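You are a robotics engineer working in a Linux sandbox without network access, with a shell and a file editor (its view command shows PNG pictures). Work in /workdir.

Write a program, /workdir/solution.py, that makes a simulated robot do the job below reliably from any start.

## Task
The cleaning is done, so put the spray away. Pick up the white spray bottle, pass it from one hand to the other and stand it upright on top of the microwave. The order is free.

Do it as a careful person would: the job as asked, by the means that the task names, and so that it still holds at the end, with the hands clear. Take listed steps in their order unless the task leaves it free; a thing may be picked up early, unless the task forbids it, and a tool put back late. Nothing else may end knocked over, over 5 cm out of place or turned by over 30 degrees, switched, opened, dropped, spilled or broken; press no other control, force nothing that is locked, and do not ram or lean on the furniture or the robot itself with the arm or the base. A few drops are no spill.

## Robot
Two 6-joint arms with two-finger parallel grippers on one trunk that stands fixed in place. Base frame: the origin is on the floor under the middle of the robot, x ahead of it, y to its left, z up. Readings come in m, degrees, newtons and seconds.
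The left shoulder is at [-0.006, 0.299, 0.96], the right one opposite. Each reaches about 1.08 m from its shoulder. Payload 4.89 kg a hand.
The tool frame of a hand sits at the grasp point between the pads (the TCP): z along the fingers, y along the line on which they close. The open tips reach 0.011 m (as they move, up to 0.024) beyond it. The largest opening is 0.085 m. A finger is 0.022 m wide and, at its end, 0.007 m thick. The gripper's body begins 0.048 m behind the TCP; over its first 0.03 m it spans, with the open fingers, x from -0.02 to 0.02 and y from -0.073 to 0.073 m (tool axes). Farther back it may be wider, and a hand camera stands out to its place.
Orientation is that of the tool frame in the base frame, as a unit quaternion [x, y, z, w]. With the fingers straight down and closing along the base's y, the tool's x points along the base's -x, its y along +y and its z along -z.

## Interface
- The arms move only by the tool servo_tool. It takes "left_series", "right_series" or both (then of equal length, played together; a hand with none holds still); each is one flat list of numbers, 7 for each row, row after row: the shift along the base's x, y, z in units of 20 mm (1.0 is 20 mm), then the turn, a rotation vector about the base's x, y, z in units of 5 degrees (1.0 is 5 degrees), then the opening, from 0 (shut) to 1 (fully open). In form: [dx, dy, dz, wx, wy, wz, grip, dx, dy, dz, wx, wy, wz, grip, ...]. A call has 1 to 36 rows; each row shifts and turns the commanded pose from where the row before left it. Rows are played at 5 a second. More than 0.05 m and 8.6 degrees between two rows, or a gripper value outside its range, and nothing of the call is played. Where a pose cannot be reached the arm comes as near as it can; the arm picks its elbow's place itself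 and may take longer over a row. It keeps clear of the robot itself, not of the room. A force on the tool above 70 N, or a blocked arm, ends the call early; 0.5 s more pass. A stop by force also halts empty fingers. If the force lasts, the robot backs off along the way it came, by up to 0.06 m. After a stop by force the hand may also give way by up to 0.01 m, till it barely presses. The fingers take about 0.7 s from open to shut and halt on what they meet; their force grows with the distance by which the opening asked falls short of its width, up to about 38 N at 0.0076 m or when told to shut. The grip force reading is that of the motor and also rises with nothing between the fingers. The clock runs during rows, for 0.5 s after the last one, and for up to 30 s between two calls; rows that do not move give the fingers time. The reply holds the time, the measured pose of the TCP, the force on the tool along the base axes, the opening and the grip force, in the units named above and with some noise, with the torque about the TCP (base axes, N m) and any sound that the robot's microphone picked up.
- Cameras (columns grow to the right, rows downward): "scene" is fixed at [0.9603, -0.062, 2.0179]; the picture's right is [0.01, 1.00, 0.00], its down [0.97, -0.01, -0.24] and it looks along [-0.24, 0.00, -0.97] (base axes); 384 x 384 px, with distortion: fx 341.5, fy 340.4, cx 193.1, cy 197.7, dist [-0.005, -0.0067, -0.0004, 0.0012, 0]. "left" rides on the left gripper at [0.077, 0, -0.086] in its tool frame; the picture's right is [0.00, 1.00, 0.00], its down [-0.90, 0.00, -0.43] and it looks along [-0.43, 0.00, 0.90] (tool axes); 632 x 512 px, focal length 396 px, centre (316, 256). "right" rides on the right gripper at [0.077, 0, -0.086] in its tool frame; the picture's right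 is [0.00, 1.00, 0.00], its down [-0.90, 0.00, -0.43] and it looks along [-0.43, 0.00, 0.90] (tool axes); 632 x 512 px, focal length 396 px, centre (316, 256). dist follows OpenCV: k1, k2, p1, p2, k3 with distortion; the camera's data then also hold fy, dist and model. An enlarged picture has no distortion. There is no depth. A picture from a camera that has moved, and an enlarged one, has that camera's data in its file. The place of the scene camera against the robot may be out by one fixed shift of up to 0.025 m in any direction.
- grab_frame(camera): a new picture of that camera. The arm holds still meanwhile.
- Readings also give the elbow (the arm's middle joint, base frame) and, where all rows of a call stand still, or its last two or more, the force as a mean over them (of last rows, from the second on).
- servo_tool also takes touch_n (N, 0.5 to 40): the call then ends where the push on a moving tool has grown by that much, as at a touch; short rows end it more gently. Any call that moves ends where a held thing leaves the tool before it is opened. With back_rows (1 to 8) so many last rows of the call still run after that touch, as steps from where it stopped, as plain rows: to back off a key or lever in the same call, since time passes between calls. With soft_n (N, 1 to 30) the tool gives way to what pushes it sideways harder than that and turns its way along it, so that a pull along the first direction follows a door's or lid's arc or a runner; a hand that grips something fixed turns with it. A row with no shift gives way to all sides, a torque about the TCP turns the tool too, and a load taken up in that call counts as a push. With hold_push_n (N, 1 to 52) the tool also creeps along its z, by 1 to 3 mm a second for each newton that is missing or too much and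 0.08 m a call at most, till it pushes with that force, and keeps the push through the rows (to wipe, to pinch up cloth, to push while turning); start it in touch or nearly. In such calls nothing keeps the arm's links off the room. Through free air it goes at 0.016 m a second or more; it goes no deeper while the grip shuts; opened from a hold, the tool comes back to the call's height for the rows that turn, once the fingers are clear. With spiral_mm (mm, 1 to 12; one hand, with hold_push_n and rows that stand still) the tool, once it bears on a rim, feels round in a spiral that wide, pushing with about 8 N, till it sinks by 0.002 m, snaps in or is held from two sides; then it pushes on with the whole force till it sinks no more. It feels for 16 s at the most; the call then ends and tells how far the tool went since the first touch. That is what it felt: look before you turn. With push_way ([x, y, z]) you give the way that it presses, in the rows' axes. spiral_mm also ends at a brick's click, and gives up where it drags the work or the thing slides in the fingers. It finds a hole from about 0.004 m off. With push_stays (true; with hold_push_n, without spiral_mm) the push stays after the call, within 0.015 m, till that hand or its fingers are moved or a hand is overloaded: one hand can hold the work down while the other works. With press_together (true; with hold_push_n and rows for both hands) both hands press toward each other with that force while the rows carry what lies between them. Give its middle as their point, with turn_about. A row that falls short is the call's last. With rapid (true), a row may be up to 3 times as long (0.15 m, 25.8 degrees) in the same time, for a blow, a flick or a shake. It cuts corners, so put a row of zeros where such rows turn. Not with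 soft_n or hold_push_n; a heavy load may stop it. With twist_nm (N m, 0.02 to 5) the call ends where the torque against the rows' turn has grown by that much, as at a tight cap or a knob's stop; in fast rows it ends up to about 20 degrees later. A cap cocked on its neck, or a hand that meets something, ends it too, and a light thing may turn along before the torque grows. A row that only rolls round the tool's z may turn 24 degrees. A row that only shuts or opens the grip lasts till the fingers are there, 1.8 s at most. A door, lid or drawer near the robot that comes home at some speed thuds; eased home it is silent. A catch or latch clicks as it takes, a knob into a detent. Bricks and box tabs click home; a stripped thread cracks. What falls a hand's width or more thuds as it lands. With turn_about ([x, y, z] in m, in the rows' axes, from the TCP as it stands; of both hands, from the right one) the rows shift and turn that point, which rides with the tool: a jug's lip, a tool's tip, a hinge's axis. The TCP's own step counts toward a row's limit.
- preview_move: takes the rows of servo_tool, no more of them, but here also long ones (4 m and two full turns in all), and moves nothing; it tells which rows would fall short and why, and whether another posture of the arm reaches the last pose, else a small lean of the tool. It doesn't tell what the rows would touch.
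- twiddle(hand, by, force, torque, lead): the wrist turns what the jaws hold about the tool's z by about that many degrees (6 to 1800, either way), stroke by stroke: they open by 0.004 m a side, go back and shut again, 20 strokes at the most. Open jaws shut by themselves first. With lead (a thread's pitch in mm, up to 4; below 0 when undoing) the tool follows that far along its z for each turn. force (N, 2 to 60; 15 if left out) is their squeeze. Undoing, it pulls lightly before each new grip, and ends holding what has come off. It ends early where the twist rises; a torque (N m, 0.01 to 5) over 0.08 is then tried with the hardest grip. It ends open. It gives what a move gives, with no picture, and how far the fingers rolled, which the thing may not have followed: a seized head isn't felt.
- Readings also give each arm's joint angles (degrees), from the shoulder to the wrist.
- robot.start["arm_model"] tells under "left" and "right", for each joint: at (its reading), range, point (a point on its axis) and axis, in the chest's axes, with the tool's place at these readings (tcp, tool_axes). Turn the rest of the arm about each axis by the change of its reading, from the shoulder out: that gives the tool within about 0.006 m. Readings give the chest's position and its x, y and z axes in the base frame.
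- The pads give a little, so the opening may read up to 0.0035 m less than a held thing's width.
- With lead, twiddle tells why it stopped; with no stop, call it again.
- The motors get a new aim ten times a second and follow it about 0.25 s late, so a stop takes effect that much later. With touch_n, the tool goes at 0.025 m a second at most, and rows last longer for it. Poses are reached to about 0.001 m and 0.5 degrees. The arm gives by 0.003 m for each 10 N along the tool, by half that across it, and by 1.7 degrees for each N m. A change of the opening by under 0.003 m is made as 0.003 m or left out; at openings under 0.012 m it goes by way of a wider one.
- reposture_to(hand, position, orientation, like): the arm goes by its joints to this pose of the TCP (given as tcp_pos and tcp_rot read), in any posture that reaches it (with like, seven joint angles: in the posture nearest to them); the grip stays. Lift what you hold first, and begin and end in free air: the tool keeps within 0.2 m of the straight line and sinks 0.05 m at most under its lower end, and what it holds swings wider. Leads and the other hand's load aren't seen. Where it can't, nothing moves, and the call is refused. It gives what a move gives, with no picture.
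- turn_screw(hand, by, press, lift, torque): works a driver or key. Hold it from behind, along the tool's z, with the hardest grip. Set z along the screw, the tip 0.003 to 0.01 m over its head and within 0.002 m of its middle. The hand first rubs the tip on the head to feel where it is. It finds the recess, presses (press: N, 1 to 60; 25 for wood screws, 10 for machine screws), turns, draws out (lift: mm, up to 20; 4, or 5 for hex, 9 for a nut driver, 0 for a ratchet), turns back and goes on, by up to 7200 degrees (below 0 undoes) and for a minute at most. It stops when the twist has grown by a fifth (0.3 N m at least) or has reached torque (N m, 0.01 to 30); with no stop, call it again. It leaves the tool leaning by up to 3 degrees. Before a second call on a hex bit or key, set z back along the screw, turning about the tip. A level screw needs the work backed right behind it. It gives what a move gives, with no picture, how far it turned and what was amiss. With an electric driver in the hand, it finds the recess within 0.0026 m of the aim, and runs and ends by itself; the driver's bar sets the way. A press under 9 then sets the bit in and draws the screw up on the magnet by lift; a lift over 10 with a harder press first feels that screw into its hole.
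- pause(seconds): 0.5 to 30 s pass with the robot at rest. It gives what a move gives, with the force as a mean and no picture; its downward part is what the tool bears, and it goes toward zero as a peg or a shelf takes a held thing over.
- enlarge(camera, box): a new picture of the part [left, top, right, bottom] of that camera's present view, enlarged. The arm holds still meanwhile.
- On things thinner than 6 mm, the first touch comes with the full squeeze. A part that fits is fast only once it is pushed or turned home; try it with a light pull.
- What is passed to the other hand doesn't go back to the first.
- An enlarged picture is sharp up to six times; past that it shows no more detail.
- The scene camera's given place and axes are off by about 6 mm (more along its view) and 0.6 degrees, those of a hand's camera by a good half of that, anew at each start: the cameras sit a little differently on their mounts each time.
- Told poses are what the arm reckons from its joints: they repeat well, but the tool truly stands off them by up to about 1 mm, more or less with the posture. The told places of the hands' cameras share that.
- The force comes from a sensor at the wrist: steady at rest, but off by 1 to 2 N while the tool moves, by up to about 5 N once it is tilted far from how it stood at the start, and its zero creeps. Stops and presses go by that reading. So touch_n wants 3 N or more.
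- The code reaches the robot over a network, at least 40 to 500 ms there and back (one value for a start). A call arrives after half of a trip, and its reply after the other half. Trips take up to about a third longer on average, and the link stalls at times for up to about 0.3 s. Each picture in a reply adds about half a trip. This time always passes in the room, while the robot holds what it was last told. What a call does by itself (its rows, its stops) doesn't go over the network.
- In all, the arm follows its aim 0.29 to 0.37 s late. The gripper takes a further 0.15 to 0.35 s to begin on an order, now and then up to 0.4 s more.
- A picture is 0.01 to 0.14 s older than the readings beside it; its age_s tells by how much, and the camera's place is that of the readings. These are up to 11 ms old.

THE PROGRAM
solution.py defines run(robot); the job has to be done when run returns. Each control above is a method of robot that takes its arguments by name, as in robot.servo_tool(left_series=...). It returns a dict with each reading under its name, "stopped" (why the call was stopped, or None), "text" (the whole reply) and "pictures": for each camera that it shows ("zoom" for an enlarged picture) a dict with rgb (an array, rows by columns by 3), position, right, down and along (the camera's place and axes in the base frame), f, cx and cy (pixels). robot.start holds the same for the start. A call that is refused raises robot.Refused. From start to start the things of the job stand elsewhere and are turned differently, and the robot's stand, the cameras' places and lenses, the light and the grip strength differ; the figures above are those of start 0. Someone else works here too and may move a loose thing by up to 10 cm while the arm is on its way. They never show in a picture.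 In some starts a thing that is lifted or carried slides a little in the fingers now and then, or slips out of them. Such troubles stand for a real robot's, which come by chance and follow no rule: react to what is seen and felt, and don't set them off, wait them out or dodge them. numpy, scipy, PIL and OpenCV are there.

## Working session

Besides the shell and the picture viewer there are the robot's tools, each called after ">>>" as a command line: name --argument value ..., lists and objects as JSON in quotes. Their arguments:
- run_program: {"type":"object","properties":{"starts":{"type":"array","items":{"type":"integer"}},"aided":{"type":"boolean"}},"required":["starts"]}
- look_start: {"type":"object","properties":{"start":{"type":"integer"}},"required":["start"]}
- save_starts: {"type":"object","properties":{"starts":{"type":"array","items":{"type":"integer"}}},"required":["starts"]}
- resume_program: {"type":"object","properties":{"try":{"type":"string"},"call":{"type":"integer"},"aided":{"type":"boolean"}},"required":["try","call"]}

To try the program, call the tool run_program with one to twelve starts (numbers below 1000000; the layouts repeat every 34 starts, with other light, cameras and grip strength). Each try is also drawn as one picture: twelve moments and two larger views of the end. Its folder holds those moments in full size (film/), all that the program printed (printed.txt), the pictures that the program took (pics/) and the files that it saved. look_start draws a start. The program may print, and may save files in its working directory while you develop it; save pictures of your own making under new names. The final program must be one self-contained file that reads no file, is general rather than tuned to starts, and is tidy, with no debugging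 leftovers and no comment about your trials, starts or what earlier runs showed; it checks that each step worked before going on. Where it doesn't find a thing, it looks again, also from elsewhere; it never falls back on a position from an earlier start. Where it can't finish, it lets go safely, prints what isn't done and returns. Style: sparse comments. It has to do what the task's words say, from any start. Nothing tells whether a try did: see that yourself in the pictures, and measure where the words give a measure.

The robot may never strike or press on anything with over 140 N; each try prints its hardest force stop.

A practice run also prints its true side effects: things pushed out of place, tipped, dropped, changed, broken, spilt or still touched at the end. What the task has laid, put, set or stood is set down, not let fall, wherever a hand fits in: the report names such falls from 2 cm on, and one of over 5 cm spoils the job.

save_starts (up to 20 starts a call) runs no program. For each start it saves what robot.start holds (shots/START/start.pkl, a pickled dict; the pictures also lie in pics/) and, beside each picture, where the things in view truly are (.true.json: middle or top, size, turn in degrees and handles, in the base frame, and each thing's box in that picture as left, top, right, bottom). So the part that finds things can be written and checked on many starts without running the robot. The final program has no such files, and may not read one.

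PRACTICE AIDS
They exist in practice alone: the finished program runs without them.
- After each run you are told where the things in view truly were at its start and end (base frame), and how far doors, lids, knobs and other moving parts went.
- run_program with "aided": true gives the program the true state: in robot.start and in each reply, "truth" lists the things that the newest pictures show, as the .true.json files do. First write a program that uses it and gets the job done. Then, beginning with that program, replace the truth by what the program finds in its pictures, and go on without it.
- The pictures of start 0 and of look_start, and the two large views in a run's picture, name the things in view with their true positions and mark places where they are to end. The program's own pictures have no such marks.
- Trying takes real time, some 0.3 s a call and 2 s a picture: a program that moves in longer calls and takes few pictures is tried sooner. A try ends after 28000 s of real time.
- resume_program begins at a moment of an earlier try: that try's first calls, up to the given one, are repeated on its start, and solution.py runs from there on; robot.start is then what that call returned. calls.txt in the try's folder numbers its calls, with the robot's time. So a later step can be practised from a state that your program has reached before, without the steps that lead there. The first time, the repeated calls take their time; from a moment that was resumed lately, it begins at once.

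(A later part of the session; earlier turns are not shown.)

View /workdir/dev/a.png

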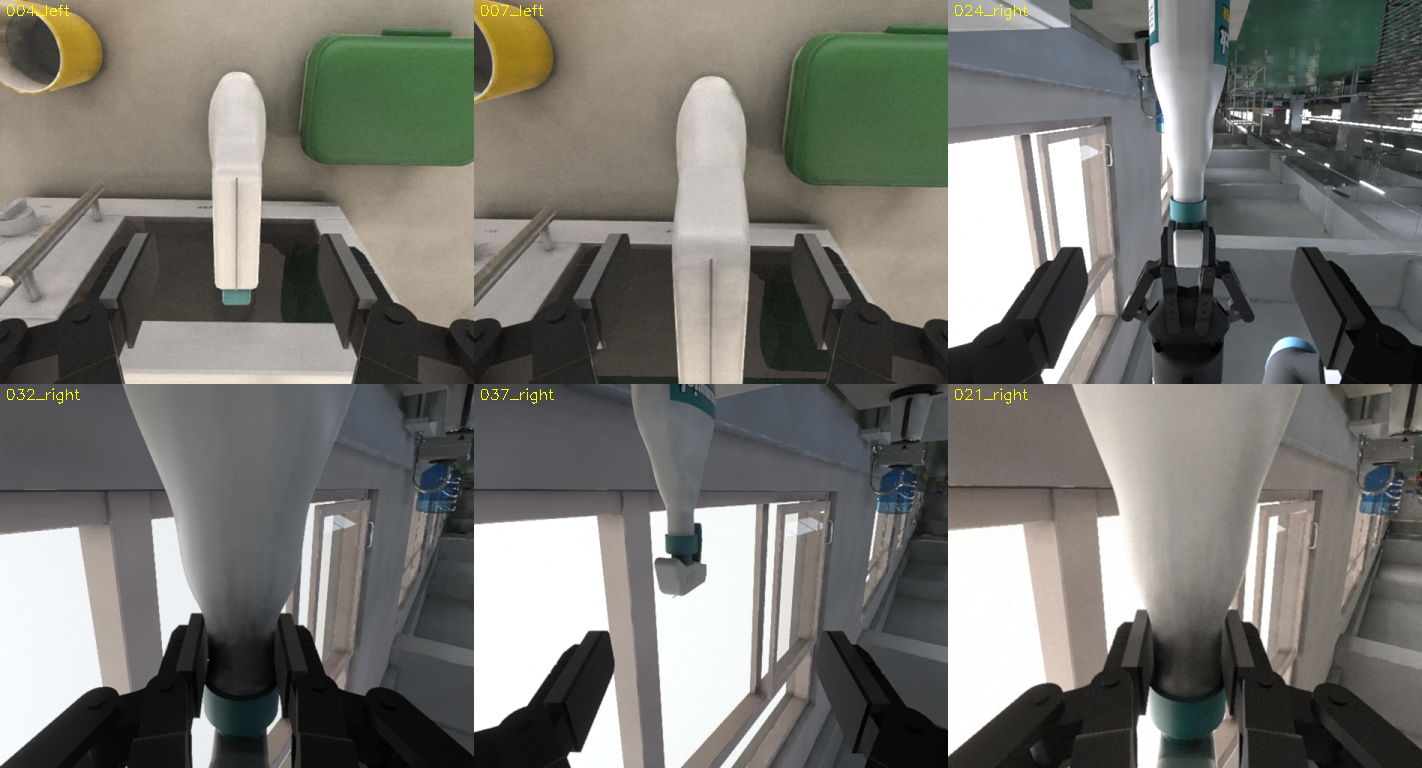

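```bash
cd /workdir; cat > dev/vision.py <<'E'
import cv2
import numpy as np
from scipy.spatial.transform import Rotation as Rot

UP = np.array([0.0, 0.0, 1.0])
TABLE_Z = 0.76
OVEN_Z = 1.03
OVEN_SIZE = (0.44, 0.34)


# ---------------------------------------------------------------- geometry

def unit(v):
    return v / np.linalg.norm(v, axis=-1, keepdims=True)


def wrap(degrees):
    return (degrees + 180) % 360 - 180


def level(heading):
    a = np.radians(heading)
    return np.array([np.cos(a), np.sin(a), 0.0])


def heading_of(v):
    return float(np.degrees(np.arctan2(v[1], v[0])))


def turn(axis, degrees):
    return Rot.from_rotvec(np.asarray(axis, float) * np.radians(degrees)).as_matrix()


def angle_between(a, b):
    return float(np.degrees(np.arccos(np.clip(unit(a) @ unit(b), -1, 1))))


def ramp(x, low, high):
    return np.clip((x - low) / (high - low), 0, 1)


# ---------------------------------------------------------------- the bottle's shape
# Bottle frame: origin under the middle of its foot, x along the nozzle, z up.

WHITE, TEAL, LABEL, PRINT = 1, 2, 3, 4


def loft(rings):
    """Surface points of a stack of rings (z, half length, half width, squareness), in mm."""
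    rings = np.array(rings, float)
    along = np.r_[0, np.cumsum(np.linalg.norm(np.diff(rings[:, :3], axis=0), axis=1))]
    s = np.arange(0, along[-1], 0.7)
    z, a, b, e = (np.interp(s, along, c)[:, None] for c in rings.T)
    t = np.linspace(0, 2 * np.pi, int(rings[:, 1].max() * 10), endpoint=False)
    c, n = np.cos(t), np.sin(t)
    r = (np.abs(c) ** e + np.abs(n) ** e) ** (-1 / e)
    return np.stack([a * r * c, b * r * n, z + 0 * t], -1).reshape(-1, 3)


def prism(outline, half_width):
    """Surface points of an outline (x, z) drawn out along y, in mm."""
    outline = np.array(outline, float)
    rim = np.vstack([np.linspace(p, q, int(np.linalg.norm(q - p) / 0.7) + 2)
                     for p, q in zip(outline, np.roll(outline, -1, 0))])
    mask = np.zeros((420, 200), np.uint8)
    cv2.fillPoly(mask, [np.round((outline + [60, 0]) * 1.5).astype(np.int32)], 1)
    face = np.argwhere(cv2.erode(mask, None))[:, ::-1] / 1.5 - [60, 0]
    layers = [(rim, y) for y in np.linspace(-half_width, half_width, int(half_width * 3))]
    layers += [(face, -half_width), (face, half_width)]
    return np.vstack([np.c_[p[:, 0], np.full(len(p), y), p[:, 1]] for p, y in layers])


def bottle_surface():
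    body = loft([(0, 1, 0.5, 2.5), (0, 45, 23, 2.5), (2, 49, 27, 2.5), (7, 52, 29, 2.5), (100, 52, 29, 2.5),
                 (110, 49.5, 28, 2.5), (120, 44, 25.5, 2.5), (132, 37, 22, 2.5), (142, 31.5, 20.5, 2.4),
                 (160, 22.5, 19, 2.2), (170, 17.5, 16.5, 2), (180, 14.3, 14.2, 2), (209, 14, 14, 2)])
    x, y, z = body.T
    paint = np.full(len(body), WHITE)
    front = (y > 0) & (abs(x) < 47) & (z > 11) & (z < 101)
    paint[front] = LABEL
    paint[front & (z > 28) & (z < 92)] = PRINT
    paint[(y < 0) & (abs(x) < 44) & (z > 14) & (z < 90)] = PRINT
    collar = loft([(208, 14, 14, 2), (208, 16.5, 16.5, 2), (228, 16.5, 16.5, 2), (228, 11, 11, 2), (241, 11, 11, 2)])
    head = prism([(-33, 227), (-38, 231), (-33, 254), (-27, 264), (-19, 267.5), (20, 269), (45, 269),
                  (45, 250), (33, 248), (0, 242), (-15, 239)], 12.7)
    nozzle = prism([(45, 250), (45, 266), (59, 266), (59, 250)], 8)
    trigger = prism([(32, 248), (41, 249), (48, 225), (45, 201), (39, 202), (41, 225)], 7)
    parts = [(head, WHITE), (collar, TEAL), (nozzle, TEAL), (trigger, TEAL)]
    points = np.vstack([body] + [p for p, _ in parts]) / 1000
    paint = np.concatenate([paint] + [np.full(len(p), c) for p, c in parts])
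    return points.astype(np.float32), paint


SURFACE, PAINT = bottle_surface()
MIDDLE = np.array([0.0, 0.0, 0.16])


class Template:
    """What an eye (given in the bottle's frame) sees: points of each paint, and edges with their normals."""

    def __init__(self, eye, pixel=0.001):
        ahead = unit(MIDDLE - eye)
        right = unit(np.cross(ahead, UP + [1e-3, 0, 0]))
        axes = np.array([right, np.cross(ahead, right), ahead], np.float32)
        seen = (SURFACE - eye.astype(np.float32)) @ axes.T
        depth = np.maximum(seen[:, 2], 0.03)
        scale = depth.min() / pixel
        uv = np.clip(seen[:, :2] / depth[:, None], -1.5, 1.5) * scale
        uv = (uv - uv.min(0)).astype(int) + 6
        order = np.argsort(-depth)
        index = np.full(uv.max(0)[::-1] + 7, -1)
        index[uv[order, 1], uv[order, 0]] = order
        paint = np.where(index < 0, 0, PAINT[index]).astype(np.uint8)
        far = np.where(index < 0, 9, depth[index]).astype(np.float32)
        self.areas = {c: SURFACE[index[cv2.erode(np.uint8(paint == c), None) > 0]] for c in (WHITE, TEAL, LABEL, PRINT)}
        self.size = {c: (paint == c).sum() * (np.linalg.norm(MIDDLE - eye) / scale) ** 2 for c in self.areas}
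        points, normals, kinds = [], [], []
        for kind, mask in ((WHITE, paint > 0), (TEAL, paint == TEAL)):
            soft = cv2.GaussianBlur(mask.astype(np.float32), (0, 0), 1.8)
            slope = np.dstack([cv2.Sobel(soft, -1, 1, 0), cv2.Sobel(soft, -1, 0, 1)])
            rim = mask & (cv2.erode(np.uint8(mask), cv2.getStructuringElement(cv2.MORPH_CROSS, (3, 3))) == 0)
            rim &= (np.linalg.norm(slope, axis=2) > 0.8) & ((paint == TEAL) == (kind == TEAL))
            at = index[rim]
            out = -unit(slope[rim]) @ axes[:2]
            points.append(SURFACE[at] + out * 0.4 * depth[at, None] / scale)
            normals.append(out)
            kinds.append(np.full(len(at), kind))
        self.edge, self.normal, self.kind = np.vstack(points), np.vstack(normals), np.concatenate(kinds)


# ---------------------------------------------------------------- pictures

class View:
    def __init__(self, picture):
        self.eye = np.array(picture["position"], float)
        self.axes = np.array([picture["right"], picture["down"], picture["along"]], float)
        self.focal = np.array([picture["f"], picture.get("fy", picture["f"])])
        self.centre = np.array([picture["cx"], picture["cy"]]) - 0.5
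        rgb = np.asarray(picture["rgb"])[..., :3]
        if picture.get("dist") is not None:
            matrix = np.array([[self.focal[0], 0, self.centre[0]], [0, self.focal[1], self.centre[1]], [0, 0, 1]])
            rgb = cv2.undistort(rgb, matrix, np.array(picture["dist"], float))
        self.rgb = cv2.GaussianBlur(rgb.astype(np.float32), (0, 0), 0.7)

    def project(self, points):
        seen = (points - self.eye) @ self.axes.T
        return seen[..., :2] / np.maximum(seen[..., 2:], 1e-3) * self.focal + self.centre
E
cat > dev/data.py <<'E'
import pickle,glob,json,numpy as np,sys
sys.path.insert(0,'/workdir/dev')
from scipy.spatial.transform import Rotation as Rot
np.set_printoptions(precision=4,suppress=True,linewidth=180)
def tpose(b,off=.0035):
    a=np.radians(b['yaw']+180);R=Rot.from_rotvec([0,0,a]).as_matrix()
    return np.array(b['centre'])-R@[off,0,.135],R
def shot(i):
    s=pickle.load(open(f'/workdir/shots/{i}/start.pkl','rb'));T={}
    for c in ['scene','left','right']:
        for t in json.load(open(f'/workdir/shots/{i}/pics/000_{c}.true.json'))['things']: T.setdefault(t['name'],t)
    return s,T
def runpics(d):
    last=None;tag0=None
    for tag,r in pickle.load(open(d+'/log.pkl','rb')):
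        if 'clock' in r: last=r;tag0=tag
        b={x['name']:x for x in r.get('truth',[])}.get('spray bottle')
        for c,p in r.get('pictures',{}).items():
            if b: yield tag0,c,p,b,last
E
cat > dev/t1.py <<'E'
from data import *
from vision import *
import time
print(len(SURFACE))
out=[]
L=list(runpics('runs/003_start0'))
for k in (0,1,3,5,8,4):
    tag,c,p,b,last=L[k];v=View(p);o,R=tpose(b)
    t0=time.time();T=Template(R.T@(v.eye-o));print(time.time()-t0,len(T.edge),{c:len(a) for c,a in T.areas.items()})
    im=cv2.resize(p['rgb'][...,::-1],None,fx=2,fy=2,interpolation=cv2.INTER_CUBIC)
    uv=(v.project(T.edge@R.T+o)+.5)*2-.5
    for (x,y),kd in zip(uv,T.kind): cv2.circle(im,(int(round(x)),int(round(y))),0,(0,0,255) if kd==1 else (255,0,255),-1)
    for cc,col in ((LABEL,(0,255,255)),(PRINT,(255,128,0))):
        for x,y in (v.project(T.areas[cc][::23]@R.T+o)+.5)*2-.5: cv2.circle(im,(int(x),int(y)),0,col,-1)
    out.append(im[50:900,480:800])
cv2.imwrite('dev/a.png',np.hstack(out))
E
python3 dev/t1.py
```

```text
243642
0.033740997314453125 268 {1: 2674, 2: 112, 3: 0, 4: 0}
0.03130388259887695 266 {1: 2391, 2: 65, 3: 0, 4: 0}
0.03037285804748535 589 {1: 6870, 2: 449, 3: 116, 4: 756}
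0.030458688735961914 881 {1: 7481, 2: 1143, 3: 1890, 4: 5464}
0.03355121612548828 892 {1: 9424, 2: 1199, 3: 0, 4: 6104}
0.02780938148498535 769 {1: 7400, 2: 987, 3: 1074, 4: 3221}
```

View /workdir/dev/a.png

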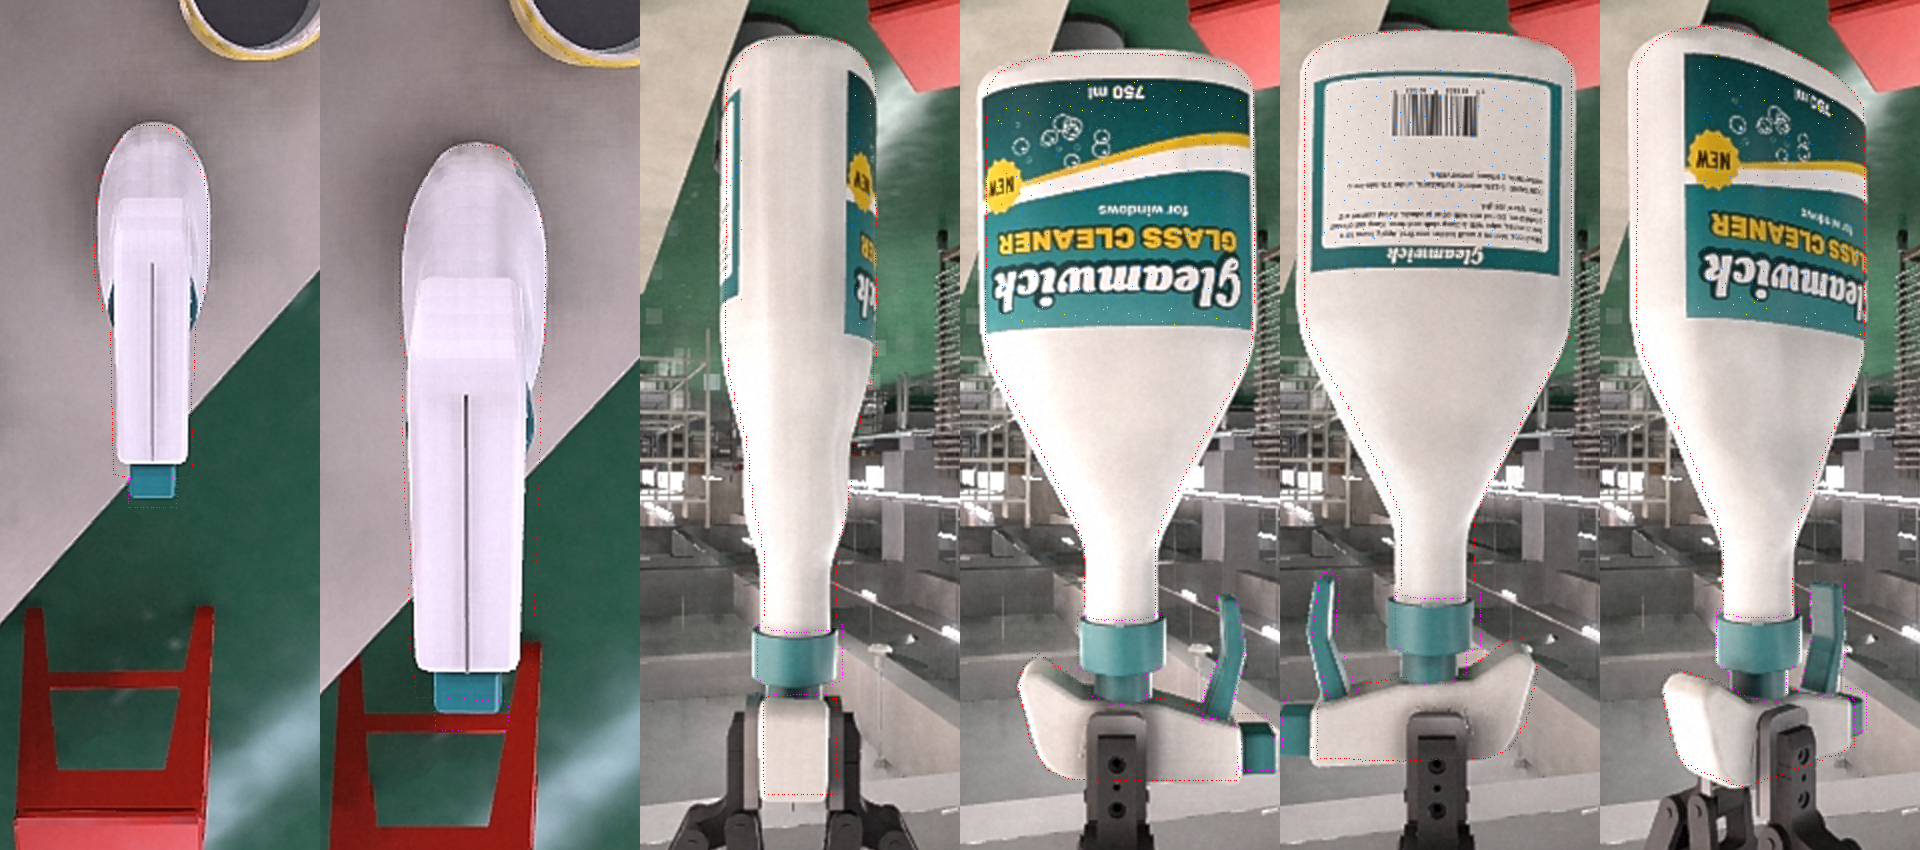

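```bash
cd /workdir; cat > dev/t2.py <<'E'
from data import *
from vision import *
def chroma(rgb):
    l=np.log(rgb+6);return np.stack([l[...,1]-l[...,0],l[...,2]-l[...,1]],-1)
H=np.zeros((500,1000,3),np.float32)
def add(c,k,w=1):
    x=np.clip((c[:,0]+.5)*400,0,999).astype(int);y=np.clip(250-c[:,1]*250,0,499).astype(int)
    np.add.at(H[...,k],(y,x),w)
items=[]
for i in range(40):
    s,T=shot(i)
    for c in('left',): items.append((s['pictures'][c],T['spray bottle']))
for d in glob.glob('runs/006*'):
    for tag,c,p,b,last in runpics(d):
        if tag in('above','near'): items.append((p,b))
cast=[]
for p,b in items:
    v=View(p);o,R=tpose(b);T=Template(R.T@(v.eye-o));C=chroma(v.rgb)
    m=(np.abs(C).max(-1)<.25)&(v.rgb.min(-1)>80)&(v.rgb.max(-1)<245);w=np.median(C[m],0);cast.append(w);C-=w
    def at(P):
        uv=np.round(v.project(P@R.T+o)).astype(int);uv=uv[(uv>=0).all(1)&(uv<[632,512]).all(1)];return C[uv[:,1],uv[:,0]]
    add(at(T.areas[TEAL]),2,30);add(at(T.areas[LABEL]),0,10);add(C[::2,::2].reshape(-1,2),1)
im=np.clip(np.log1p(cv2.GaussianBlur(H,(0,0),1.5))*45,0,255).astype('u1')
for x in np.arange(-.5,2,.25): cv2.putText(im,'%.2f'%x,(int((x+.5)*400),495),0,.4,(255,255,255));cv2.line(im,(int((x+.5)*400),0),(int((x+.5)*400),480),(70,70,70))
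for y in np.arange(-.8,1,.2): cv2.putText(im,'%.1f'%y,(0,int(250-y*250)),0,.4,(255,255,255));cv2.line(im,(20,int(250-y*250)),(1000,int(250-y*250)),(70,70,70))
cv2.imwrite('dev/a.png',im);cast=np.array(cast);print(cast.min(0),cast.max(0),cast.mean(0))
E
python3 dev/t2.py
```

```text
[-0.1357 -0.1428] [0.0124 0.041 ] [-0.0569 -0.0887]
```

View /workdir/dev/a.png

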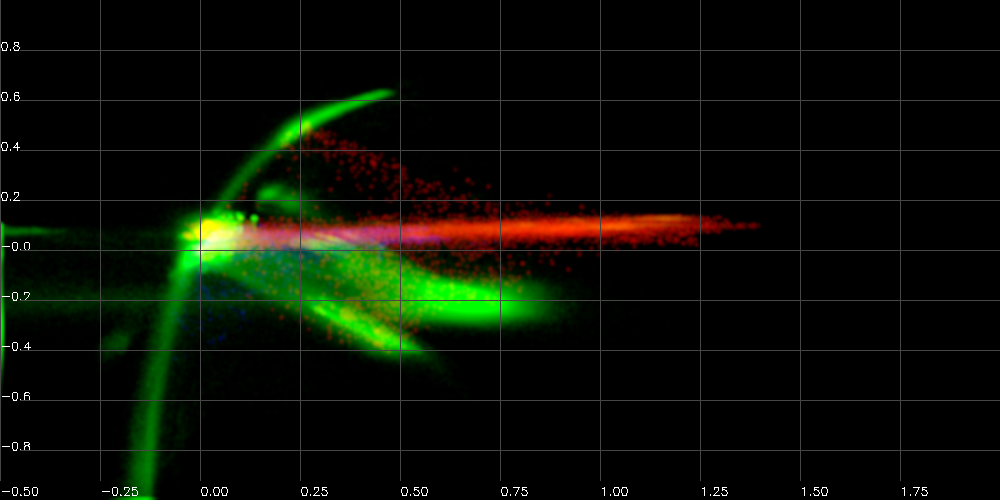

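```bash
cd /workdir; python3 - <<'E'
s=open('dev/vision.py').read()
s=s.replace("""(0, 242), (-15, 239)], 12.7)
""","""(0, 242), (-15, 239)], 12.5)
    head[:, 1] *= np.interp(head[:, 0], [-38, -15, 10, 45], [0.9, 1, 1, 0.85])
""")
s=s.replace("""SURFACE, PAINT = bottle_surface()
MIDDLE""","""def thinned(points, paint, step):
    _, keep = np.unique(np.round(points / step).astype(int) @ [1, 1000, 1000000], return_index=True)
    return points[keep], paint[keep]


FINE = thinned(*bottle_surface(), 0.0006)
COARSE = thinned(*FINE, 0.0014)
MIDDLE""")
s=s.replace("""    def __init__(self, eye, pixel=0.001):
""","""    def __init__(self, eye, fine=True):
        (surface, paints), pixel = (FINE, 0.0011) if fine else (COARSE, 0.0023)
""")
a=s.index('class Template')
t=s[a:].replace('SURFACE','surface').replace('PAINT','paints')
t=t[:t.index('class View')]
t=t.replace("""        self.areas = {c: surface[index[cv2.erode(np.uint8(paint == c), None) > 0]] for c in (WHITE, TEAL, LABEL, PRINT)}
        self.size = {c: (paint == c).sum() * (np.linalg.norm(MIDDLE - eye) / scale) ** 2 for c in self.areas}
""","""        inner = np.ones((3, 3) if fine else (1, 1), np.uint8)
        self.areas = {c: spread(surface[index[cv2.erode(np.uint8(paint == c), inner) > 0]], 400 if fine else n)
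                      for c, n in ((WHITE, 40), (TEAL, 24), (LABEL, 12))}
        self.label_share = float(ramp((paint == LABEL).sum() / (paint > 0).sum(), 0.01, 0.06))
""")
t=t.replace("""        self.edge, self.normal, self.kind = np.vstack(points), np.vstack(normals), np.concatenate(kinds)
""","""        self.edge, self.normal, self.kind = (spread(np.concatenate(a), 500 if fine else 60)
                                             for a in (points, normals, kinds))
""")
s=s[:a]+'''def spread(items, most):
    if len(items) <= most:
        return items
    return items[(np.arange(most) * 0.618034 % 1 * len(items)).astype(int)]


'''+t+'''class View:
    """A picture with its camera, and maps of teal, white and edges."""

    def __init__(self, picture):
        self.eye = np.array(picture["position"], float)
        self.axes = np.array([picture["right"], picture["down"], picture["along"]], float)
        self.focal = np.array([picture["f"], picture.get("fy", picture["f"])], float)
        self.centre = np.array([picture["cx"], picture["cy"]]) - 0.5
        rgb = np.ascontiguousarray(np.asarray(picture["rgb"])[..., :3])
        if picture.get("dist") is not None:
            matrix = np.array([[self.focal[0], 0, self.centre[0]], [0, self.focal[1], self.centre[1]], [0, 0, 1]])
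            rgb = cv2.undistort(rgb, matrix, np.array(picture["dist"], float))
        self.size = np.array(rgb.shape[1::-1])
        rgb = cv2.GaussianBlur(rgb.astype(np.float32), (0, 0), 0.8)
        log = np.log(rgb + 6)
        tint = np.diff(log, axis=2)
        grey = (np.abs(tint).max(2) < 0.25) & (rgb.min(2) > 60) & (rgb.max(2) < 245)
        if grey.any():
            tint -= np.median(tint[grey], 0)
        green, blue = tint[..., 0], tint[..., 1]
        self.bright = rgb.mean(2)
        lit = self.bright / np.percentile(self.bright, 90)
        self.teal = ramp(green, 0.12, 0.4) * ramp(blue, -0.09, -0.01) * ramp(-blue, -0.32, -0.2)
        self.white = ramp(-np.hypot(green, blue - 0.04), -0.26, -0.14) * ramp(lit, 0.25, 0.45)
        self.hidden = ramp(-lit, -0.36, -0.28) * ramp(-np.hypot(green, blue), -0.4, -0.25)
        tone = np.log(rgb + 40)
        dx, dy = (cv2.Sobel(tone, -1, *d, scale=0.125) for d in ((1, 0), (0, 1)))
        strongest = np.argmax(dx ** 2 + dy ** 2, 2)[..., None]
        self.slope = np.dstack([np.take_along_axis(d, strongest, 2) for d in (dx, dy)])
        self.grain = float(np.percentile(np.linalg.norm(self.slope, axis=2), 40))

    def project(self, points):
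        seen = (points - self.eye) @ self.axes.T
        return seen[..., :2] / np.maximum(seen[..., 2:], 1e-3) * self.focal + self.centre

    def scale(self, point):
        """Pixels a metre at that point."""
        return self.focal[0] / max((point - self.eye) @ self.axes[2], 0.05)

    def inside(self, uv):
        return ((uv > 1) & (uv < self.size - 2)).all(-1)

    def sample(self, image, uv):
        uv = np.atleast_3d(uv.T).T.astype(np.float32)
        return cv2.remap(image, np.ascontiguousarray(uv), None, cv2.INTER_LINEAR)

    def edginess(self, slope, normal):
        """0 to 1: how clearly an edge with this normal shows."""
        across = np.abs((slope * normal).sum(-1))
        along = np.abs(slope[..., 0] * normal[..., 1] - slope[..., 1] * normal[..., 0])
        clear = np.maximum(across - 1.2 * along - self.grain, 0)
        return clear / (clear + 0.012)


# ---------------------------------------------------------------- finding the bottle

class Pose:
    def __init__(self, origin, axes, score=0.0):
        self.origin, self.axes, self.score = np.array(origin, float), np.array(axes, float), score

    def place(self, local):
        return np.asarray(local) @ self.axes.T + self.origin

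    def local(self, point):
        return (point - self.origin) @ self.axes

    @property
    def tilt(self):
        return angle_between(self.axes[:, 2], UP)

    @property
    def heading(self):
        return heading_of(self.axes[:, 0])


def blend(white, teal, label, edge, template):
    share = 0.15 * template.label_share
    return (0.4 - share) * teal + share * label + 0.6 * edge - 0.6 * (1 - white)


def edges_in(view, pose, template):
    points = pose.place(template.edge)
    uv = view.project(points)
    return points, uv, unit(view.project(points + template.normal @ pose.axes.T * 1e-3) - uv)


def likeness(view, pose):
    """How well the bottle at that pose explains the picture; about 0.7 when it is there and in full view."""
    template = Template(pose.local(view.eye))
    shares = {}
    for paint, image in ((WHITE, view.white), (TEAL, view.teal), (LABEL, view.teal)):
        if len(template.areas[paint]) == 0:
            shares[paint] = 0.3
            continue
        uv = view.project(pose.place(template.areas[paint]))
        open_ = view.inside(uv) * (1 - view.sample(view.hidden, uv)[0])
        unseen = 0.8 if paint == WHITE else 0.3
        shares[paint] = np.mean(open_ * view.sample(image, uv)[0] + (1 - open_) * unseen)
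    _, uv, normal = edges_in(view, pose, template)
    reach = max(1.0, 0.001 * view.scale(pose.place(MIDDLE)))
    near = uv[:, None] + normal[:, None] * np.linspace(-reach, reach, 5)[:, None]
    edge = view.edginess(view.sample(view.slope, near), normal[:, None]).max(1)
    edge = np.where(view.inside(uv), edge, 0.3).mean()
    return float(blend(shares[WHITE], shares[TEAL], shares[LABEL], edge, template))


def fit(views, pose, loose, pivot=MIDDLE, reach=0.008):
    """Pull the model's outline onto the pictures' edges.

    loose: how far the pivot may shift along x, y, z (m) and the bottle turn about them (degrees).
    """
    loose = np.r_[loose[:3], np.radians(loose[3:])]
    total = np.zeros(6)
    for width in np.geomspace(reach, 0.0008, 5):
        centre = pose.place(pivot)
        terms = []
        for view in views:
            points, uv, normal = edges_in(view, pose, Template(pose.local(view.eye)))
            sigma = max(width * view.scale(pose.place(MIDDLE)), 0.8)
            steps = np.linspace(-3, 3, int(np.clip(8 * sigma, 13, 81))) * sigma
            edge = view.edginess(view.sample(view.slope, uv[:, None] + normal[:, None] * steps[:, None]), normal[:, None])
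            moves = [np.broadcast_to(a, points.shape) for a in np.eye(3)] + [np.cross(a, points - centre) for a in np.eye(3)]
            rates = np.stack([((view.project(points + 1e-4 * m) - uv) * normal).sum(1) for m in moves], 1) * 1e4
            terms.append((rates * loose / sigma, edge ** 2 * view.inside(uv)[:, None], steps / sigma))
        step = np.zeros(6)
        for _ in range(12):
            matrix, pull = np.eye(6), -total
            for rates, edge, steps in terms:
                weight = edge * np.exp(-0.5 * (steps - (rates @ step)[:, None]) ** 2)
                aim = weight @ steps / (weight.sum(1) + 1e-9)
                trust = weight.max(1) / (weight.max(1) + 0.15) * 100 / len(rates)
                matrix = matrix + (rates.T * trust) @ rates
                pull = pull + (rates.T * trust) @ aim
            step = np.linalg.solve(matrix, pull)
        total += step
        shift, spin = (step * loose)[:3], Rot.from_rotvec((step * loose)[3:]).as_matrix()
        pose = Pose(centre + shift + spin @ (pose.origin - centre), spin @ pose.axes)
    pose.score = float(np.mean([likeness(view, pose) for view in views]))
    return pose


@functools.lru_cache(maxsize=None)
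def rough_template(bearing, rise, distance):
    way = level(bearing) * np.cos(np.radians(rise)) + UP * np.sin(np.radians(rise))
    return Template(MIDDLE + way * distance, fine=False)


def candidates(view, middles, attitudes, most=6):
    """The most likely poses among all pairs of a place for the bottle's middle and an attitude."""
    middles = middles[view.inside(view.project(middles))]
    if not len(middles):
        return []
    blur = max(0.003 * view.scale(middles.mean(0)), 0.8)
    disc = cv2.getStructuringElement(cv2.MORPH_ELLIPSE, (2 * round(blur) + 1,) * 2)

    def widened(image, unseen):
        image = cv2.GaussianBlur(cv2.dilate(np.float32(image + view.hidden * unseen), disc), (0, 0), blur)
        return np.pad(np.minimum(image, 1), 1, constant_values=unseen)

    maps = np.array([widened(view.edginess(view.slope, level(22.5 * k)[:2]), 0.2) for k in range(8)]
                    + [widened(view.white, 0.8), widened(view.teal, 0.3)])
    scores = np.zeros((len(attitudes), len(middles)))
    for row, axes in zip(scores, attitudes):
        eyes = (view.eye - middles) @ axes
        distance = np.linalg.norm(eyes, axis=1)
        keys = np.c_[np.round(np.degrees(np.arctan2(eyes[:, 1], eyes[:, 0])) / 15) % 24 * 15,
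                     np.round(np.degrees(np.arcsin(eyes[:, 2] / distance)) / 12) * 12,
                     np.where(distance < 0.4, 0.3, 0.7)]
        keys, group = np.unique(keys, axis=0, return_inverse=True)
        for k, key in enumerate(keys):
            template, among = rough_template(*key), group.ravel() == k
            _, _, normal = edges_in(view, Pose(middles[among].mean(0) - axes @ MIDDLE, axes), template)
            facing = np.round(np.arctan2(normal[:, 1], normal[:, 0]) / np.radians(22.5)).astype(int) % 8

            def mean(layer, points):
                if not len(points):
                    return 0.3
                uv = view.project(middles[among, None] + (points - MIDDLE) @ axes.T)
                uv = np.clip(uv + 1.5, 0, view.size + 1).astype(int)
                return maps[layer, uv[..., 1], uv[..., 0]].mean(1)

            row[among] = blend(mean(8, template.areas[WHITE]), mean(9, template.areas[TEAL]),
                               mean(9, template.areas[LABEL]), mean(facing, template.edge), template)
    found = []
    for _ in range(most):
        a, m = np.unravel_index(np.argmax(scores), scores.shape)
        found.append(Pose(middles[m] - attitudes[a] @ MIDDLE, attitudes[a], scores[a, m]))
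        alike = np.array([np.trace(axes.T @ attitudes[a]) > 2.85 for axes in attitudes])
        scores[np.ix_(alike, np.linalg.norm(middles - middles[m], axis=1) < 0.025)] = -9
    return found


def grid(centre, radius, height, step=0.008):
    line = np.arange(-radius, radius + 1e-6, step)
    x, y = (a.ravel() for a in np.meshgrid(line, line))
    return np.c_[x + centre[0], y + centre[1], np.full(len(x), height)][np.hypot(x, y) <= radius + 1e-6]


ON_A_TOP = (0.02, 0.02, 0.001, 0.05, 0.05, 20)


def find_standing(view, centre, radius, floor=TABLE_Z):
    attitudes = [turn(UP, a) for a in range(0, 360, 12)]
    poses = candidates(view, grid(centre, radius, floor + MIDDLE[2]), attitudes)
    return max((fit([view], pose, ON_A_TOP, reach=0.005) for pose in poses), key=lambda p: p.score, default=None)
'''
s=s.replace("import cv2","import functools\n\nimport cv2",1)
open('dev/vision.py','w').write(s)
E
cat > dev/t3.py <<'E'
from data import *
from vision import *
import time
for i in range(int(sys.argv[1]),int(sys.argv[2])):
    s,T=shot(i);o,R=tpose(T['spray bottle']);out=[]
    for c in('left','scene'):
        t0=time.time();v=View(s['pictures'][c]);p=find_standing(v,[.7,.15],.4)
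        out.append('%s %.2f (true %.2f) %s %4.0f %.1fs'%(c,p.score,fit([v],Pose(o,R),ON_A_TOP,reach=.005).score,np.round((p.origin-o)*1000).astype(int),wrap(p.heading-heading_of(R[:,0])),time.time()-t0))
    print(i,*out,sep=' | ',flush=True)
E
export OMP_NUM_THREADS=1 OPENBLAS_NUM_THREADS=1; python3 dev/t3.py 0 20 > /tmp/a & python3 dev/t3.py 20 40 > /tmp/b; wait; cat /tmp/a /tmp/b
```

```text
0 | left 0.82 (true 0.82) [-6 -1 -2]   -1 3.5s | scene 0.76 (true 0.76) [-14  12   0]    1 2.7s
1 | left 0.35 (true 0.33) [18  1  0]  -42 2.9s | scene 0.83 (true 0.83) [-12   2   0]   -3 2.8s
2 | left 0.77 (true 0.77) [13  4  1]   -0 3.0s | scene 0.72 (true 0.72) [-4  8  0]   -0 2.9s
3 | left 0.30 (true 0.24) [ -38 -472    0]  161 2.8s | scene 0.69 (true 0.69) [-13  14   0]    1 2.8s
4 | left 0.89 (true 0.88) [6 2 0]    1 3.1s | scene 0.66 (true 0.24) [-11  18   0]   -3 2.7s
5 | left 0.91 (true 0.91) [-2  0  1]    1 2.8s | scene 0.71 (true 0.72) [-21  18   0]    0 2.7s
6 | left 0.77 (true 0.77) [12  1  0]    2 2.9s | scene 0.76 (true 0.76) [-13  -4   0]    1 2.9s
7 | left 0.90 (true 0.90) [-5 -4  0]   -1 3.2s | scene 0.75 (true 0.22) [ 8 33  0]   -1 3.9s
8 | left 0.79 (true 0.79) [4 1 0]    1 3.6s | scene 0.78 (true 0.79) [ -8 -12   0]   -1 3.4s
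9 | left 0.74 (true 0.74) [-3 -2 -1]   -1 3.7s | scene 0.77 (true 0.76) [ 2 12  0]   -0 3.4s
10 | left 0.49 (true 0.50) [ 3  0 -1]   -5 3.5s | scene 0.80 (true 0.15) [16 21  0]    1 3.5s
11 | left 0.83 (true 0.83) [-4  0 -1]   -1 3.1s | scene 0.79 (true 0.23) [-20   8   0]   -0 2.0s
12 | left 0.90 (true 0.90) [-5  1  0]   -0 3.2s | scene 0.70 (true 0.70) [15 -5  0]    1 3.9s
13 | left 0.42 (true 0.32) [ 3 -1  1] -163 3.1s | scene 0.69 (true 0.69) [ 1 22  0]    1 2.7s
14 | left 0.92 (true 0.92) [-4  0  1]   -1 4.0s | scene 0.69 (true 0.69) [10 -3  0]   -0 3.1s
15 | left 0.78 (true 0.78) [-6  3 -1]   -0 3.0s | scene 0.74 (true 0.73) [14 13  0]    2 3.1s
16 | left 0.67 (true 0.67) [-3 -3 -1]   -0 3.1s | scene 0.71 (true 0.71) [ 6 -3  0]    1 3.9s
17 | left 0.85 (true 0.85) [ 6 -1  0]    0 3.1s | scene 0.72 (true 0.41) [-10 -20   0]    0 2.6s
18 | left 0.82 (true 0.82) [ 5  2 -1]   -0 3.6s | scene 0.79 (true 0.78) [ 19 -12   0]    0 2.3s
19 | left 0.86 (true 0.86) [-6 -5 -1]    1 3.6s | scene 0.80 (true 0.80) [  7 -19   0]   -1 2.6s
20 | left 0.81 (true 0.81) [5 4 0]    1 3.5s | scene 0.72 (true 0.72) [7 6 0]    1 2.5s
21 | left 0.63 (true 0.63) [7 5 1]   -1 3.1s | scene 0.86 (true 0.85) [21  1  0]   -1 2.8s
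22 | left 0.70 (true 0.70) [-1  3  0]   -1 2.9s | scene 0.71 (true 0.71) [19  2  0]    3 2.7s
23 | left 0.89 (true 0.89) [-3  1  0]    0 3.0s | scene 0.66 (true 0.66) [-21  -3   0]    1 2.8s
24 | left 0.88 (true 0.87) [ 3 -5  0]    1 2.9s | scene 0.66 (true 0.66) [5 4 0]    0 2.8s
25 | left 0.78 (true 0.78) [-3  0  0]   -1 2.8s | scene 0.69 (true 0.07) [20 21  0]    0 3.1s
26 | left 0.85 (true 0.84) [-2  0 -1]    1 3.1s | scene 0.46 (true 0.18) [-12  13   0]    1 3.3s
27 | left 0.76 (true 0.76) [-2 -4 -1]   -1 3.3s | scene 0.82 (true 0.82) [6 8 0]   -1 4.0s
28 | left 0.88 (true 0.87) [-7 -3  0]    1 3.6s | scene 0.57 (true 0.57) [-4 17  0]   -1 3.4s
29 | left 0.89 (true 0.89) [-5 -2 -1]    0 2.9s | scene 0.61 (true 0.61) [-12  -2   0]    1 4.1s
30 | left 0.64 (true 0.64) [9 1 0]   -0 3.9s | scene 0.77 (true 0.73) [-19   2   0]   -1 3.0s
31 | left 0.70 (true 0.70) [9 8 0]    0 3.5s | scene 0.77 (true 0.77) [ 8 26  0]    0 2.6s
32 | left 0.81 (true 0.80) [-2  3 -1]   -0 3.2s | scene 0.66 (true 0.66) [13 -9  0]    0 2.9s
33 | left 0.75 (true 0.74) [4 5 0]   -0 4.9s | scene 0.72 (true 0.72) [-6  1  0]   -1 3.5s
34 | left 0.81 (true 0.81) [-8 -2 -1]    0 4.1s | scene 0.77 (true 0.31) [-16  18   0]    1 3.9s
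35 | left 0.52 (true 0.52) [-1 -2  1]   -1 3.1s | scene 0.83 (true 0.30) [20 18  0]    1 3.6s
36 | left 0.75 (true 0.75) [ 3 -2  1]    1 3.1s | scene 0.77 (true 0.77) [-4 13  0]   -0 3.4s
37 | left 0.39 (true 0.40) [2 6 0]   -3 3.6s | scene 0.69 (true 0.69) [-2 -8  0]    3 4.4s
38 | left 0.84 (true 0.84) [2 2 0]    1 3.7s | scene 0.71 (true 0.70) [-14  -4   0]   -1 2.7s
39 | left 0.87 (true 0.87) [-3 -5  0]   -0 3.0s | scene 0.78 (true 0.78) [-4 12  0]    1 2.2s
```

```bash
cd /workdir; cat > dev/t4.py <<'E'
from data import *
from vision import *
for d in sorted(glob.glob('runs/00[46]*')):
    out=[]
    for tag,c,p,b,last in runpics(d):
        o,R=tpose(b);v=View(p)
        if tag in('above','near','at') and c=='left':
            q=find_standing(v,o[:2]+[.003,.002],.12)
        elif tag=='hand' and c=='right':
            q=fit([v],Pose(o+[.004,0,.006],R),(.005,.005,.01,2,2,1),pivot=np.array([0,0,.25]))
        elif tag=='back' and c=='right':
            q=find_standing(v,o[:2]+[.003,.002],.06,OVEN_Z)
        else: continue
        if len(out)<3 or tag in('hand','back'): out.append('%s %.2f %s %.0f'%(tag,q.score,np.round(R.T@(q.place([0,0,.2])-o-.2*UP)*1000).astype(int),wrap(q.heading-heading_of(R[:,0])))+(' t%.1f/%d'%(q.tilt,b['tilt']) if tag=='hand' else ''))
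    print(d[9:],*out,sep=' | ',flush=True)
E
python3 dev/t4.py
cat >> dev/vision.py <<'E'


# ---------------------------------------------------------------- finding the microwave

def find_oven(view):
    """Middle of the microwave's top, and how clearly it shows: a pale, plain rectangle with four edges."""
    cell, corner, count = 0.005, np.array([0.1, -0.9]), (320, 280)
    x, y = np.meshgrid(*(corner[i] + cell * np.arange(count[1 - i]) for i in range(2)))
    uv = view.project(np.dstack([x, y, np.full(x.shape, OVEN_Z)]))
    seen = cv2.erode(np.float32(view.inside(uv)), np.ones((5, 5)))
    tone = np.log(view.sample(view.bright, uv) + 40)
    slope = np.dstack([cv2.Sobel(tone, -1, *d, scale=0.125) for d in ((1, 0), (0, 1))])
    plain = view.sample(view.white, uv) * ramp(-np.linalg.norm(slope, axis=2), -0.03, -0.008)
    plain = np.float32(seen * plain + (1 - seen) * 0.7)
    best = (-1.0, None)
    for heading in range(0, 180, 2):
        ways = level(heading)[:2], level(heading + 90)[:2]
        halves = [way * size / 2 / cell for way, size in zip(ways, OVEN_SIZE)]
        score = 0
        for way, out, along in ((ways[0], halves[0], halves[1]), (ways[1], halves[1], halves[0])):
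            edge = cv2.dilate(np.float32(view.edginess(slope, way) * seen + 0.3 * (1 - seen)), None)
            for side in (out, -out):
                line = np.zeros((121, 121), np.float32)
                cv2.line(line, *(np.round(60 + side + s * along).astype(int) for s in (-1, 1)), 1)
                score = score + cv2.filter2D(edge, -1, line / line.sum(), borderType=cv2.BORDER_CONSTANT) / 4
        area = np.zeros((121, 121), np.float32)
        corners = [60 + 0.9 * (a * halves[0] + b * halves[1]) for a, b in ((1, 1), (1, -1), (-1, -1), (-1, 1))]
        cv2.fillConvexPoly(area, np.round(corners).astype(np.int32), 1)
        score = score * cv2.filter2D(plain, -1, area / area.sum(), borderType=cv2.BORDER_CONSTANT) ** 2
        row, column = np.unravel_index(np.argmax(score), score.shape)
        if score[row, column] > best[0]:
            best = (float(score[row, column]), Pose([x[row, column], y[row, column], OVEN_Z], turn(UP, heading)))
    best[1].score = best[0]
    return best[1]
E
cat > dev/t5.py <<'E'
from data import *
from vision import *
import time
for i in range(40):
    s,T=shot(i);out=[]
    for c in('scene','right'):
        t0=time.time();p=find_oven(View(s['pictures'][c]))
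        out.append('%s %.2f %s %4.0f'%(c,p.score,np.round((p.origin-T['microwave top']['top'])[:2]*1000).astype(int),p.heading))
    print(i,*out,sep=' | ',end='\n' if i%2 else '    ',flush=True)
print(time.time()-t0)
E
python3 dev/t5.py
```

```text
start0 | above 0.92 [-3  0 -2] -1 | near 0.91 [-2  0 -5] -1 | at 0.48 [ 2 -1 -6] -0
start1 | above 0.91 [-1  0 -2] 0 | near 0.72 [ 0  0 -4] 0 | at 0.51 [ 2  0 -7] -0 | hand 0.71 [ 0 -4 -1] -1 t1.1/1 | back 0.58 [ 4 -3  0] -1
start22 | above 0.86 [ 1  3 -1] -1 | near 0.89 [ 1  1 -2] -1 | at 0.55 [ 2  1 -5] -1 | hand 0.68 [-5 -1 -1] -0 t0.6/0 | back 0.66 [ 2 -1  0] -0
start10 | above 0.92 [-3 -1  0] 0 | near 0.91 [-2 -1  0] -0 | at 0.60 [-3 -1 -3] -0 | hand 0.70 [0 2 1] -0 t0.9/0 | back 0.59 [5 3 2] 1
start11 | above 0.95 [-1 -3 -1] 0 | near 0.94 [ 0 -3 -3] 0 | at 0.57 [ 0 -3 -7] -1 | hand 0.63 [ 2 -2 -4] 0 t0.8/0 | back 0.56 [11 -3 -1] -0
start12 | above 0.95 [-3  0  1] -0 | near 0.92 [-2  0 -1] -0 | at 0.59 [-1  0 -4] -0
start13 | above 0.91 [-3  2  0] 0 | near 0.87 [-3  2  0] 0 | at 0.84 [-2  3  0] -1 | hand 0.65 [-2  0 -3] 0 t1.2/1 | back 0.62 [8 3 0] -1
start2 | above 0.94 [ 7  1 -1] -1 | near 0.92 [ 7  1 -1] -1 | at 0.54 [ 6  1 -3] -0 | hand 0.64 [-1 -2  1] 0 t1.2/1 | back 0.59 [ 3 -2  1] -0
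start3 | above 0.95 [-4  1  1] 1 | near 0.94 [-3  1  0] 0 | at 0.61 [-3  2 -4] 0 | hand 0.69 [-2 -2 -4] 0 t1.1/0 | back 0.66 [ 9 -2 -2] 0
start4 | above 0.95 [-2 -2 -1] 0 | near 0.94 [-2 -1 -2] 0 | at 0.85 [-1 -1 -1] 2 | hand 0.62 [ 4 -4  0] 1 t1.2/1 | back 0.57 [11 -5  1] -1
start5 | above 0.95 [3 0 1] 0 | near 0.94 [ 3 -1  2] 0 | at 0.81 [ 2 -1 -1] 1 | hand 0.64 [ 2 -4 -1] 0 t0.6/1 | back 0.62 [ 4 -4  0] -1
start6 | above 0.93 [ 3  0 -1] 0 | near 0.93 [ 3  0 -2] 0 | at 0.58 [ 2  0 -4] -0 | hand 0.68 [-1  1 -1] -0 t2.0/2 | back 0.51 [ 4 -2  1] 1
start7 | above 0.92 [ 2  1 -1] -1 | near 0.92 [ 2  0 -2] -1 | at 0.80 [ 2 -1 -3] 1 | hand 0.66 [-4  0 -5] -0 t0.9/0 | back 0.61 [ 4  1 -3] -1
start8 | above 0.94 [3 2 0] -0 | near 0.92 [3 2 0] -0 | at 0.56 [ 3  2 -3] -0 | hand 0.63 [ 4 -6 -3] -0 t2.3/3 | back 0.58 [10 -5  0] -0
start9 | above 0.95 [-4  0 -1] -0 | near 0.94 [-3  1 -3] -0 | at 0.59 [-2  1 -5] -0 | hand 0.67 [-5 -2 -7] 0 t1.6/1 | back 0.55 [ 7 -2 -3] -1
0 | scene 0.84 [-11  11]   46 | right 0.36 [ 14 -34]   40    1 | scene 0.79 [-15   1]   44 | right 0.40 [ -5 -19]   42
2 | scene 0.82 [-5 11]   46 | right 0.46 [ -5 -14]   44    3 | scene 0.75 [-21  21]   44 | right 0.35 [  4 -29]   40
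4 | scene 0.80 [-15  16]   44 | right 0.40 [-85 -44]   72    5 | scene 0.81 [-20  11]   44 | right 0.44 [ -5 -14]   46
6 | scene 0.73 [-10   1]   46 | right 0.45 [0 1]   48    7 | scene 0.67 [10 36]   42 | right 0.57 [ -5 -14]   40
8 | scene 0.72 [-10 -14]   44 | right 0.39 [-10 -24]   42    9 | scene 0.73 [-5 11]   44 | right 0.56 [-10  -9]   42
10 | scene 0.69 [20 10]   46 | right 0.48 [ -5 -10]   42    11 | scene 0.85 [-20  11]   46 | right 0.34 [-75 -54]   42
12 | scene 0.79 [15  0]   46 | right 0.33 [-20   0]   42    13 | scene 0.72 [ 0 16]   44 | right 0.43 [-10 -19]   44
14 | scene 0.79 [5 6]   44 | right 0.51 [  0 -19]   40    15 | scene 0.82 [10 16]   46 | right 0.33 [-55 -54]   48
16 | scene 0.81 [10  1]   46 | right 0.61 [-10  -9]   42    17 | scene 0.75 [-15 -10]   46 | right 0.32 [ -5 -20]   42
18 | scene 0.83 [20 -9]   46 | right 0.25 [-90 -79]   40    19 | scene 0.76 [  5 -25]   44 | right 0.26 [  0 -20]   44
20 | scene 0.77 [10 11]   46 | right 0.34 [  0 -19]   42    21 | scene 0.81 [15 -4]   44 | right 0.44 [  5 -34]   40
22 | scene 0.73 [14  1]   44 | right 0.29 [-31 -54]  138    23 | scene 0.83 [-26   5]   44 | right 0.37 [ -1 -10]   46
24 | scene 0.79 [-1 10]   44 | right 0.25 [-116 -140]  134    25 | scene 0.68 [25 16]   48 | right 0.46 [ -5 -24]   40
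26 | scene 0.83 [-10  16]   46 | right 0.43 [-15 -14]   46    27 | scene 0.73 [5 0]   44 | right 0.43 [ -5 -15]   42
28 | scene 0.83 [-10  26]   46 | right 0.47 [-10 -14]   44    29 | scene 0.68 [-20 -14]   44 | right 0.55 [ -5 -19]   40
30 | scene 0.79 [-15  -4]   44 | right 0.41 [-10 -19]   42    31 | scene 0.65 [10 16]   44 | right 0.43 [ 15 -24]   38
32 | scene 0.82 [15 -9]   46 | right 0.43 [-15 -19]   42    33 | scene 0.78 [-10   6]   44 | right 0.46 [  0 -24]   40
34 | scene 0.80 [-21  21]   44 | right 0.33 [-51 -39]  134    35 | scene 0.66 [30 20]   46 | right 0.32 [ -80 -100]   16
36 | scene 0.79 [-5  6]   44 | right 0.41 [  0 -34]   40    37 | scene 0.66 [-16 -24]   42 | right 0.33 [-11 -19]   42
38 | scene 0.76 [-10  -4]   46 | right 0.37 [ -5 -19]   44    39 | scene 0.77 [-5 11]   44 | right 0.47 [  0 -29]   36
2.1029675006866455
```

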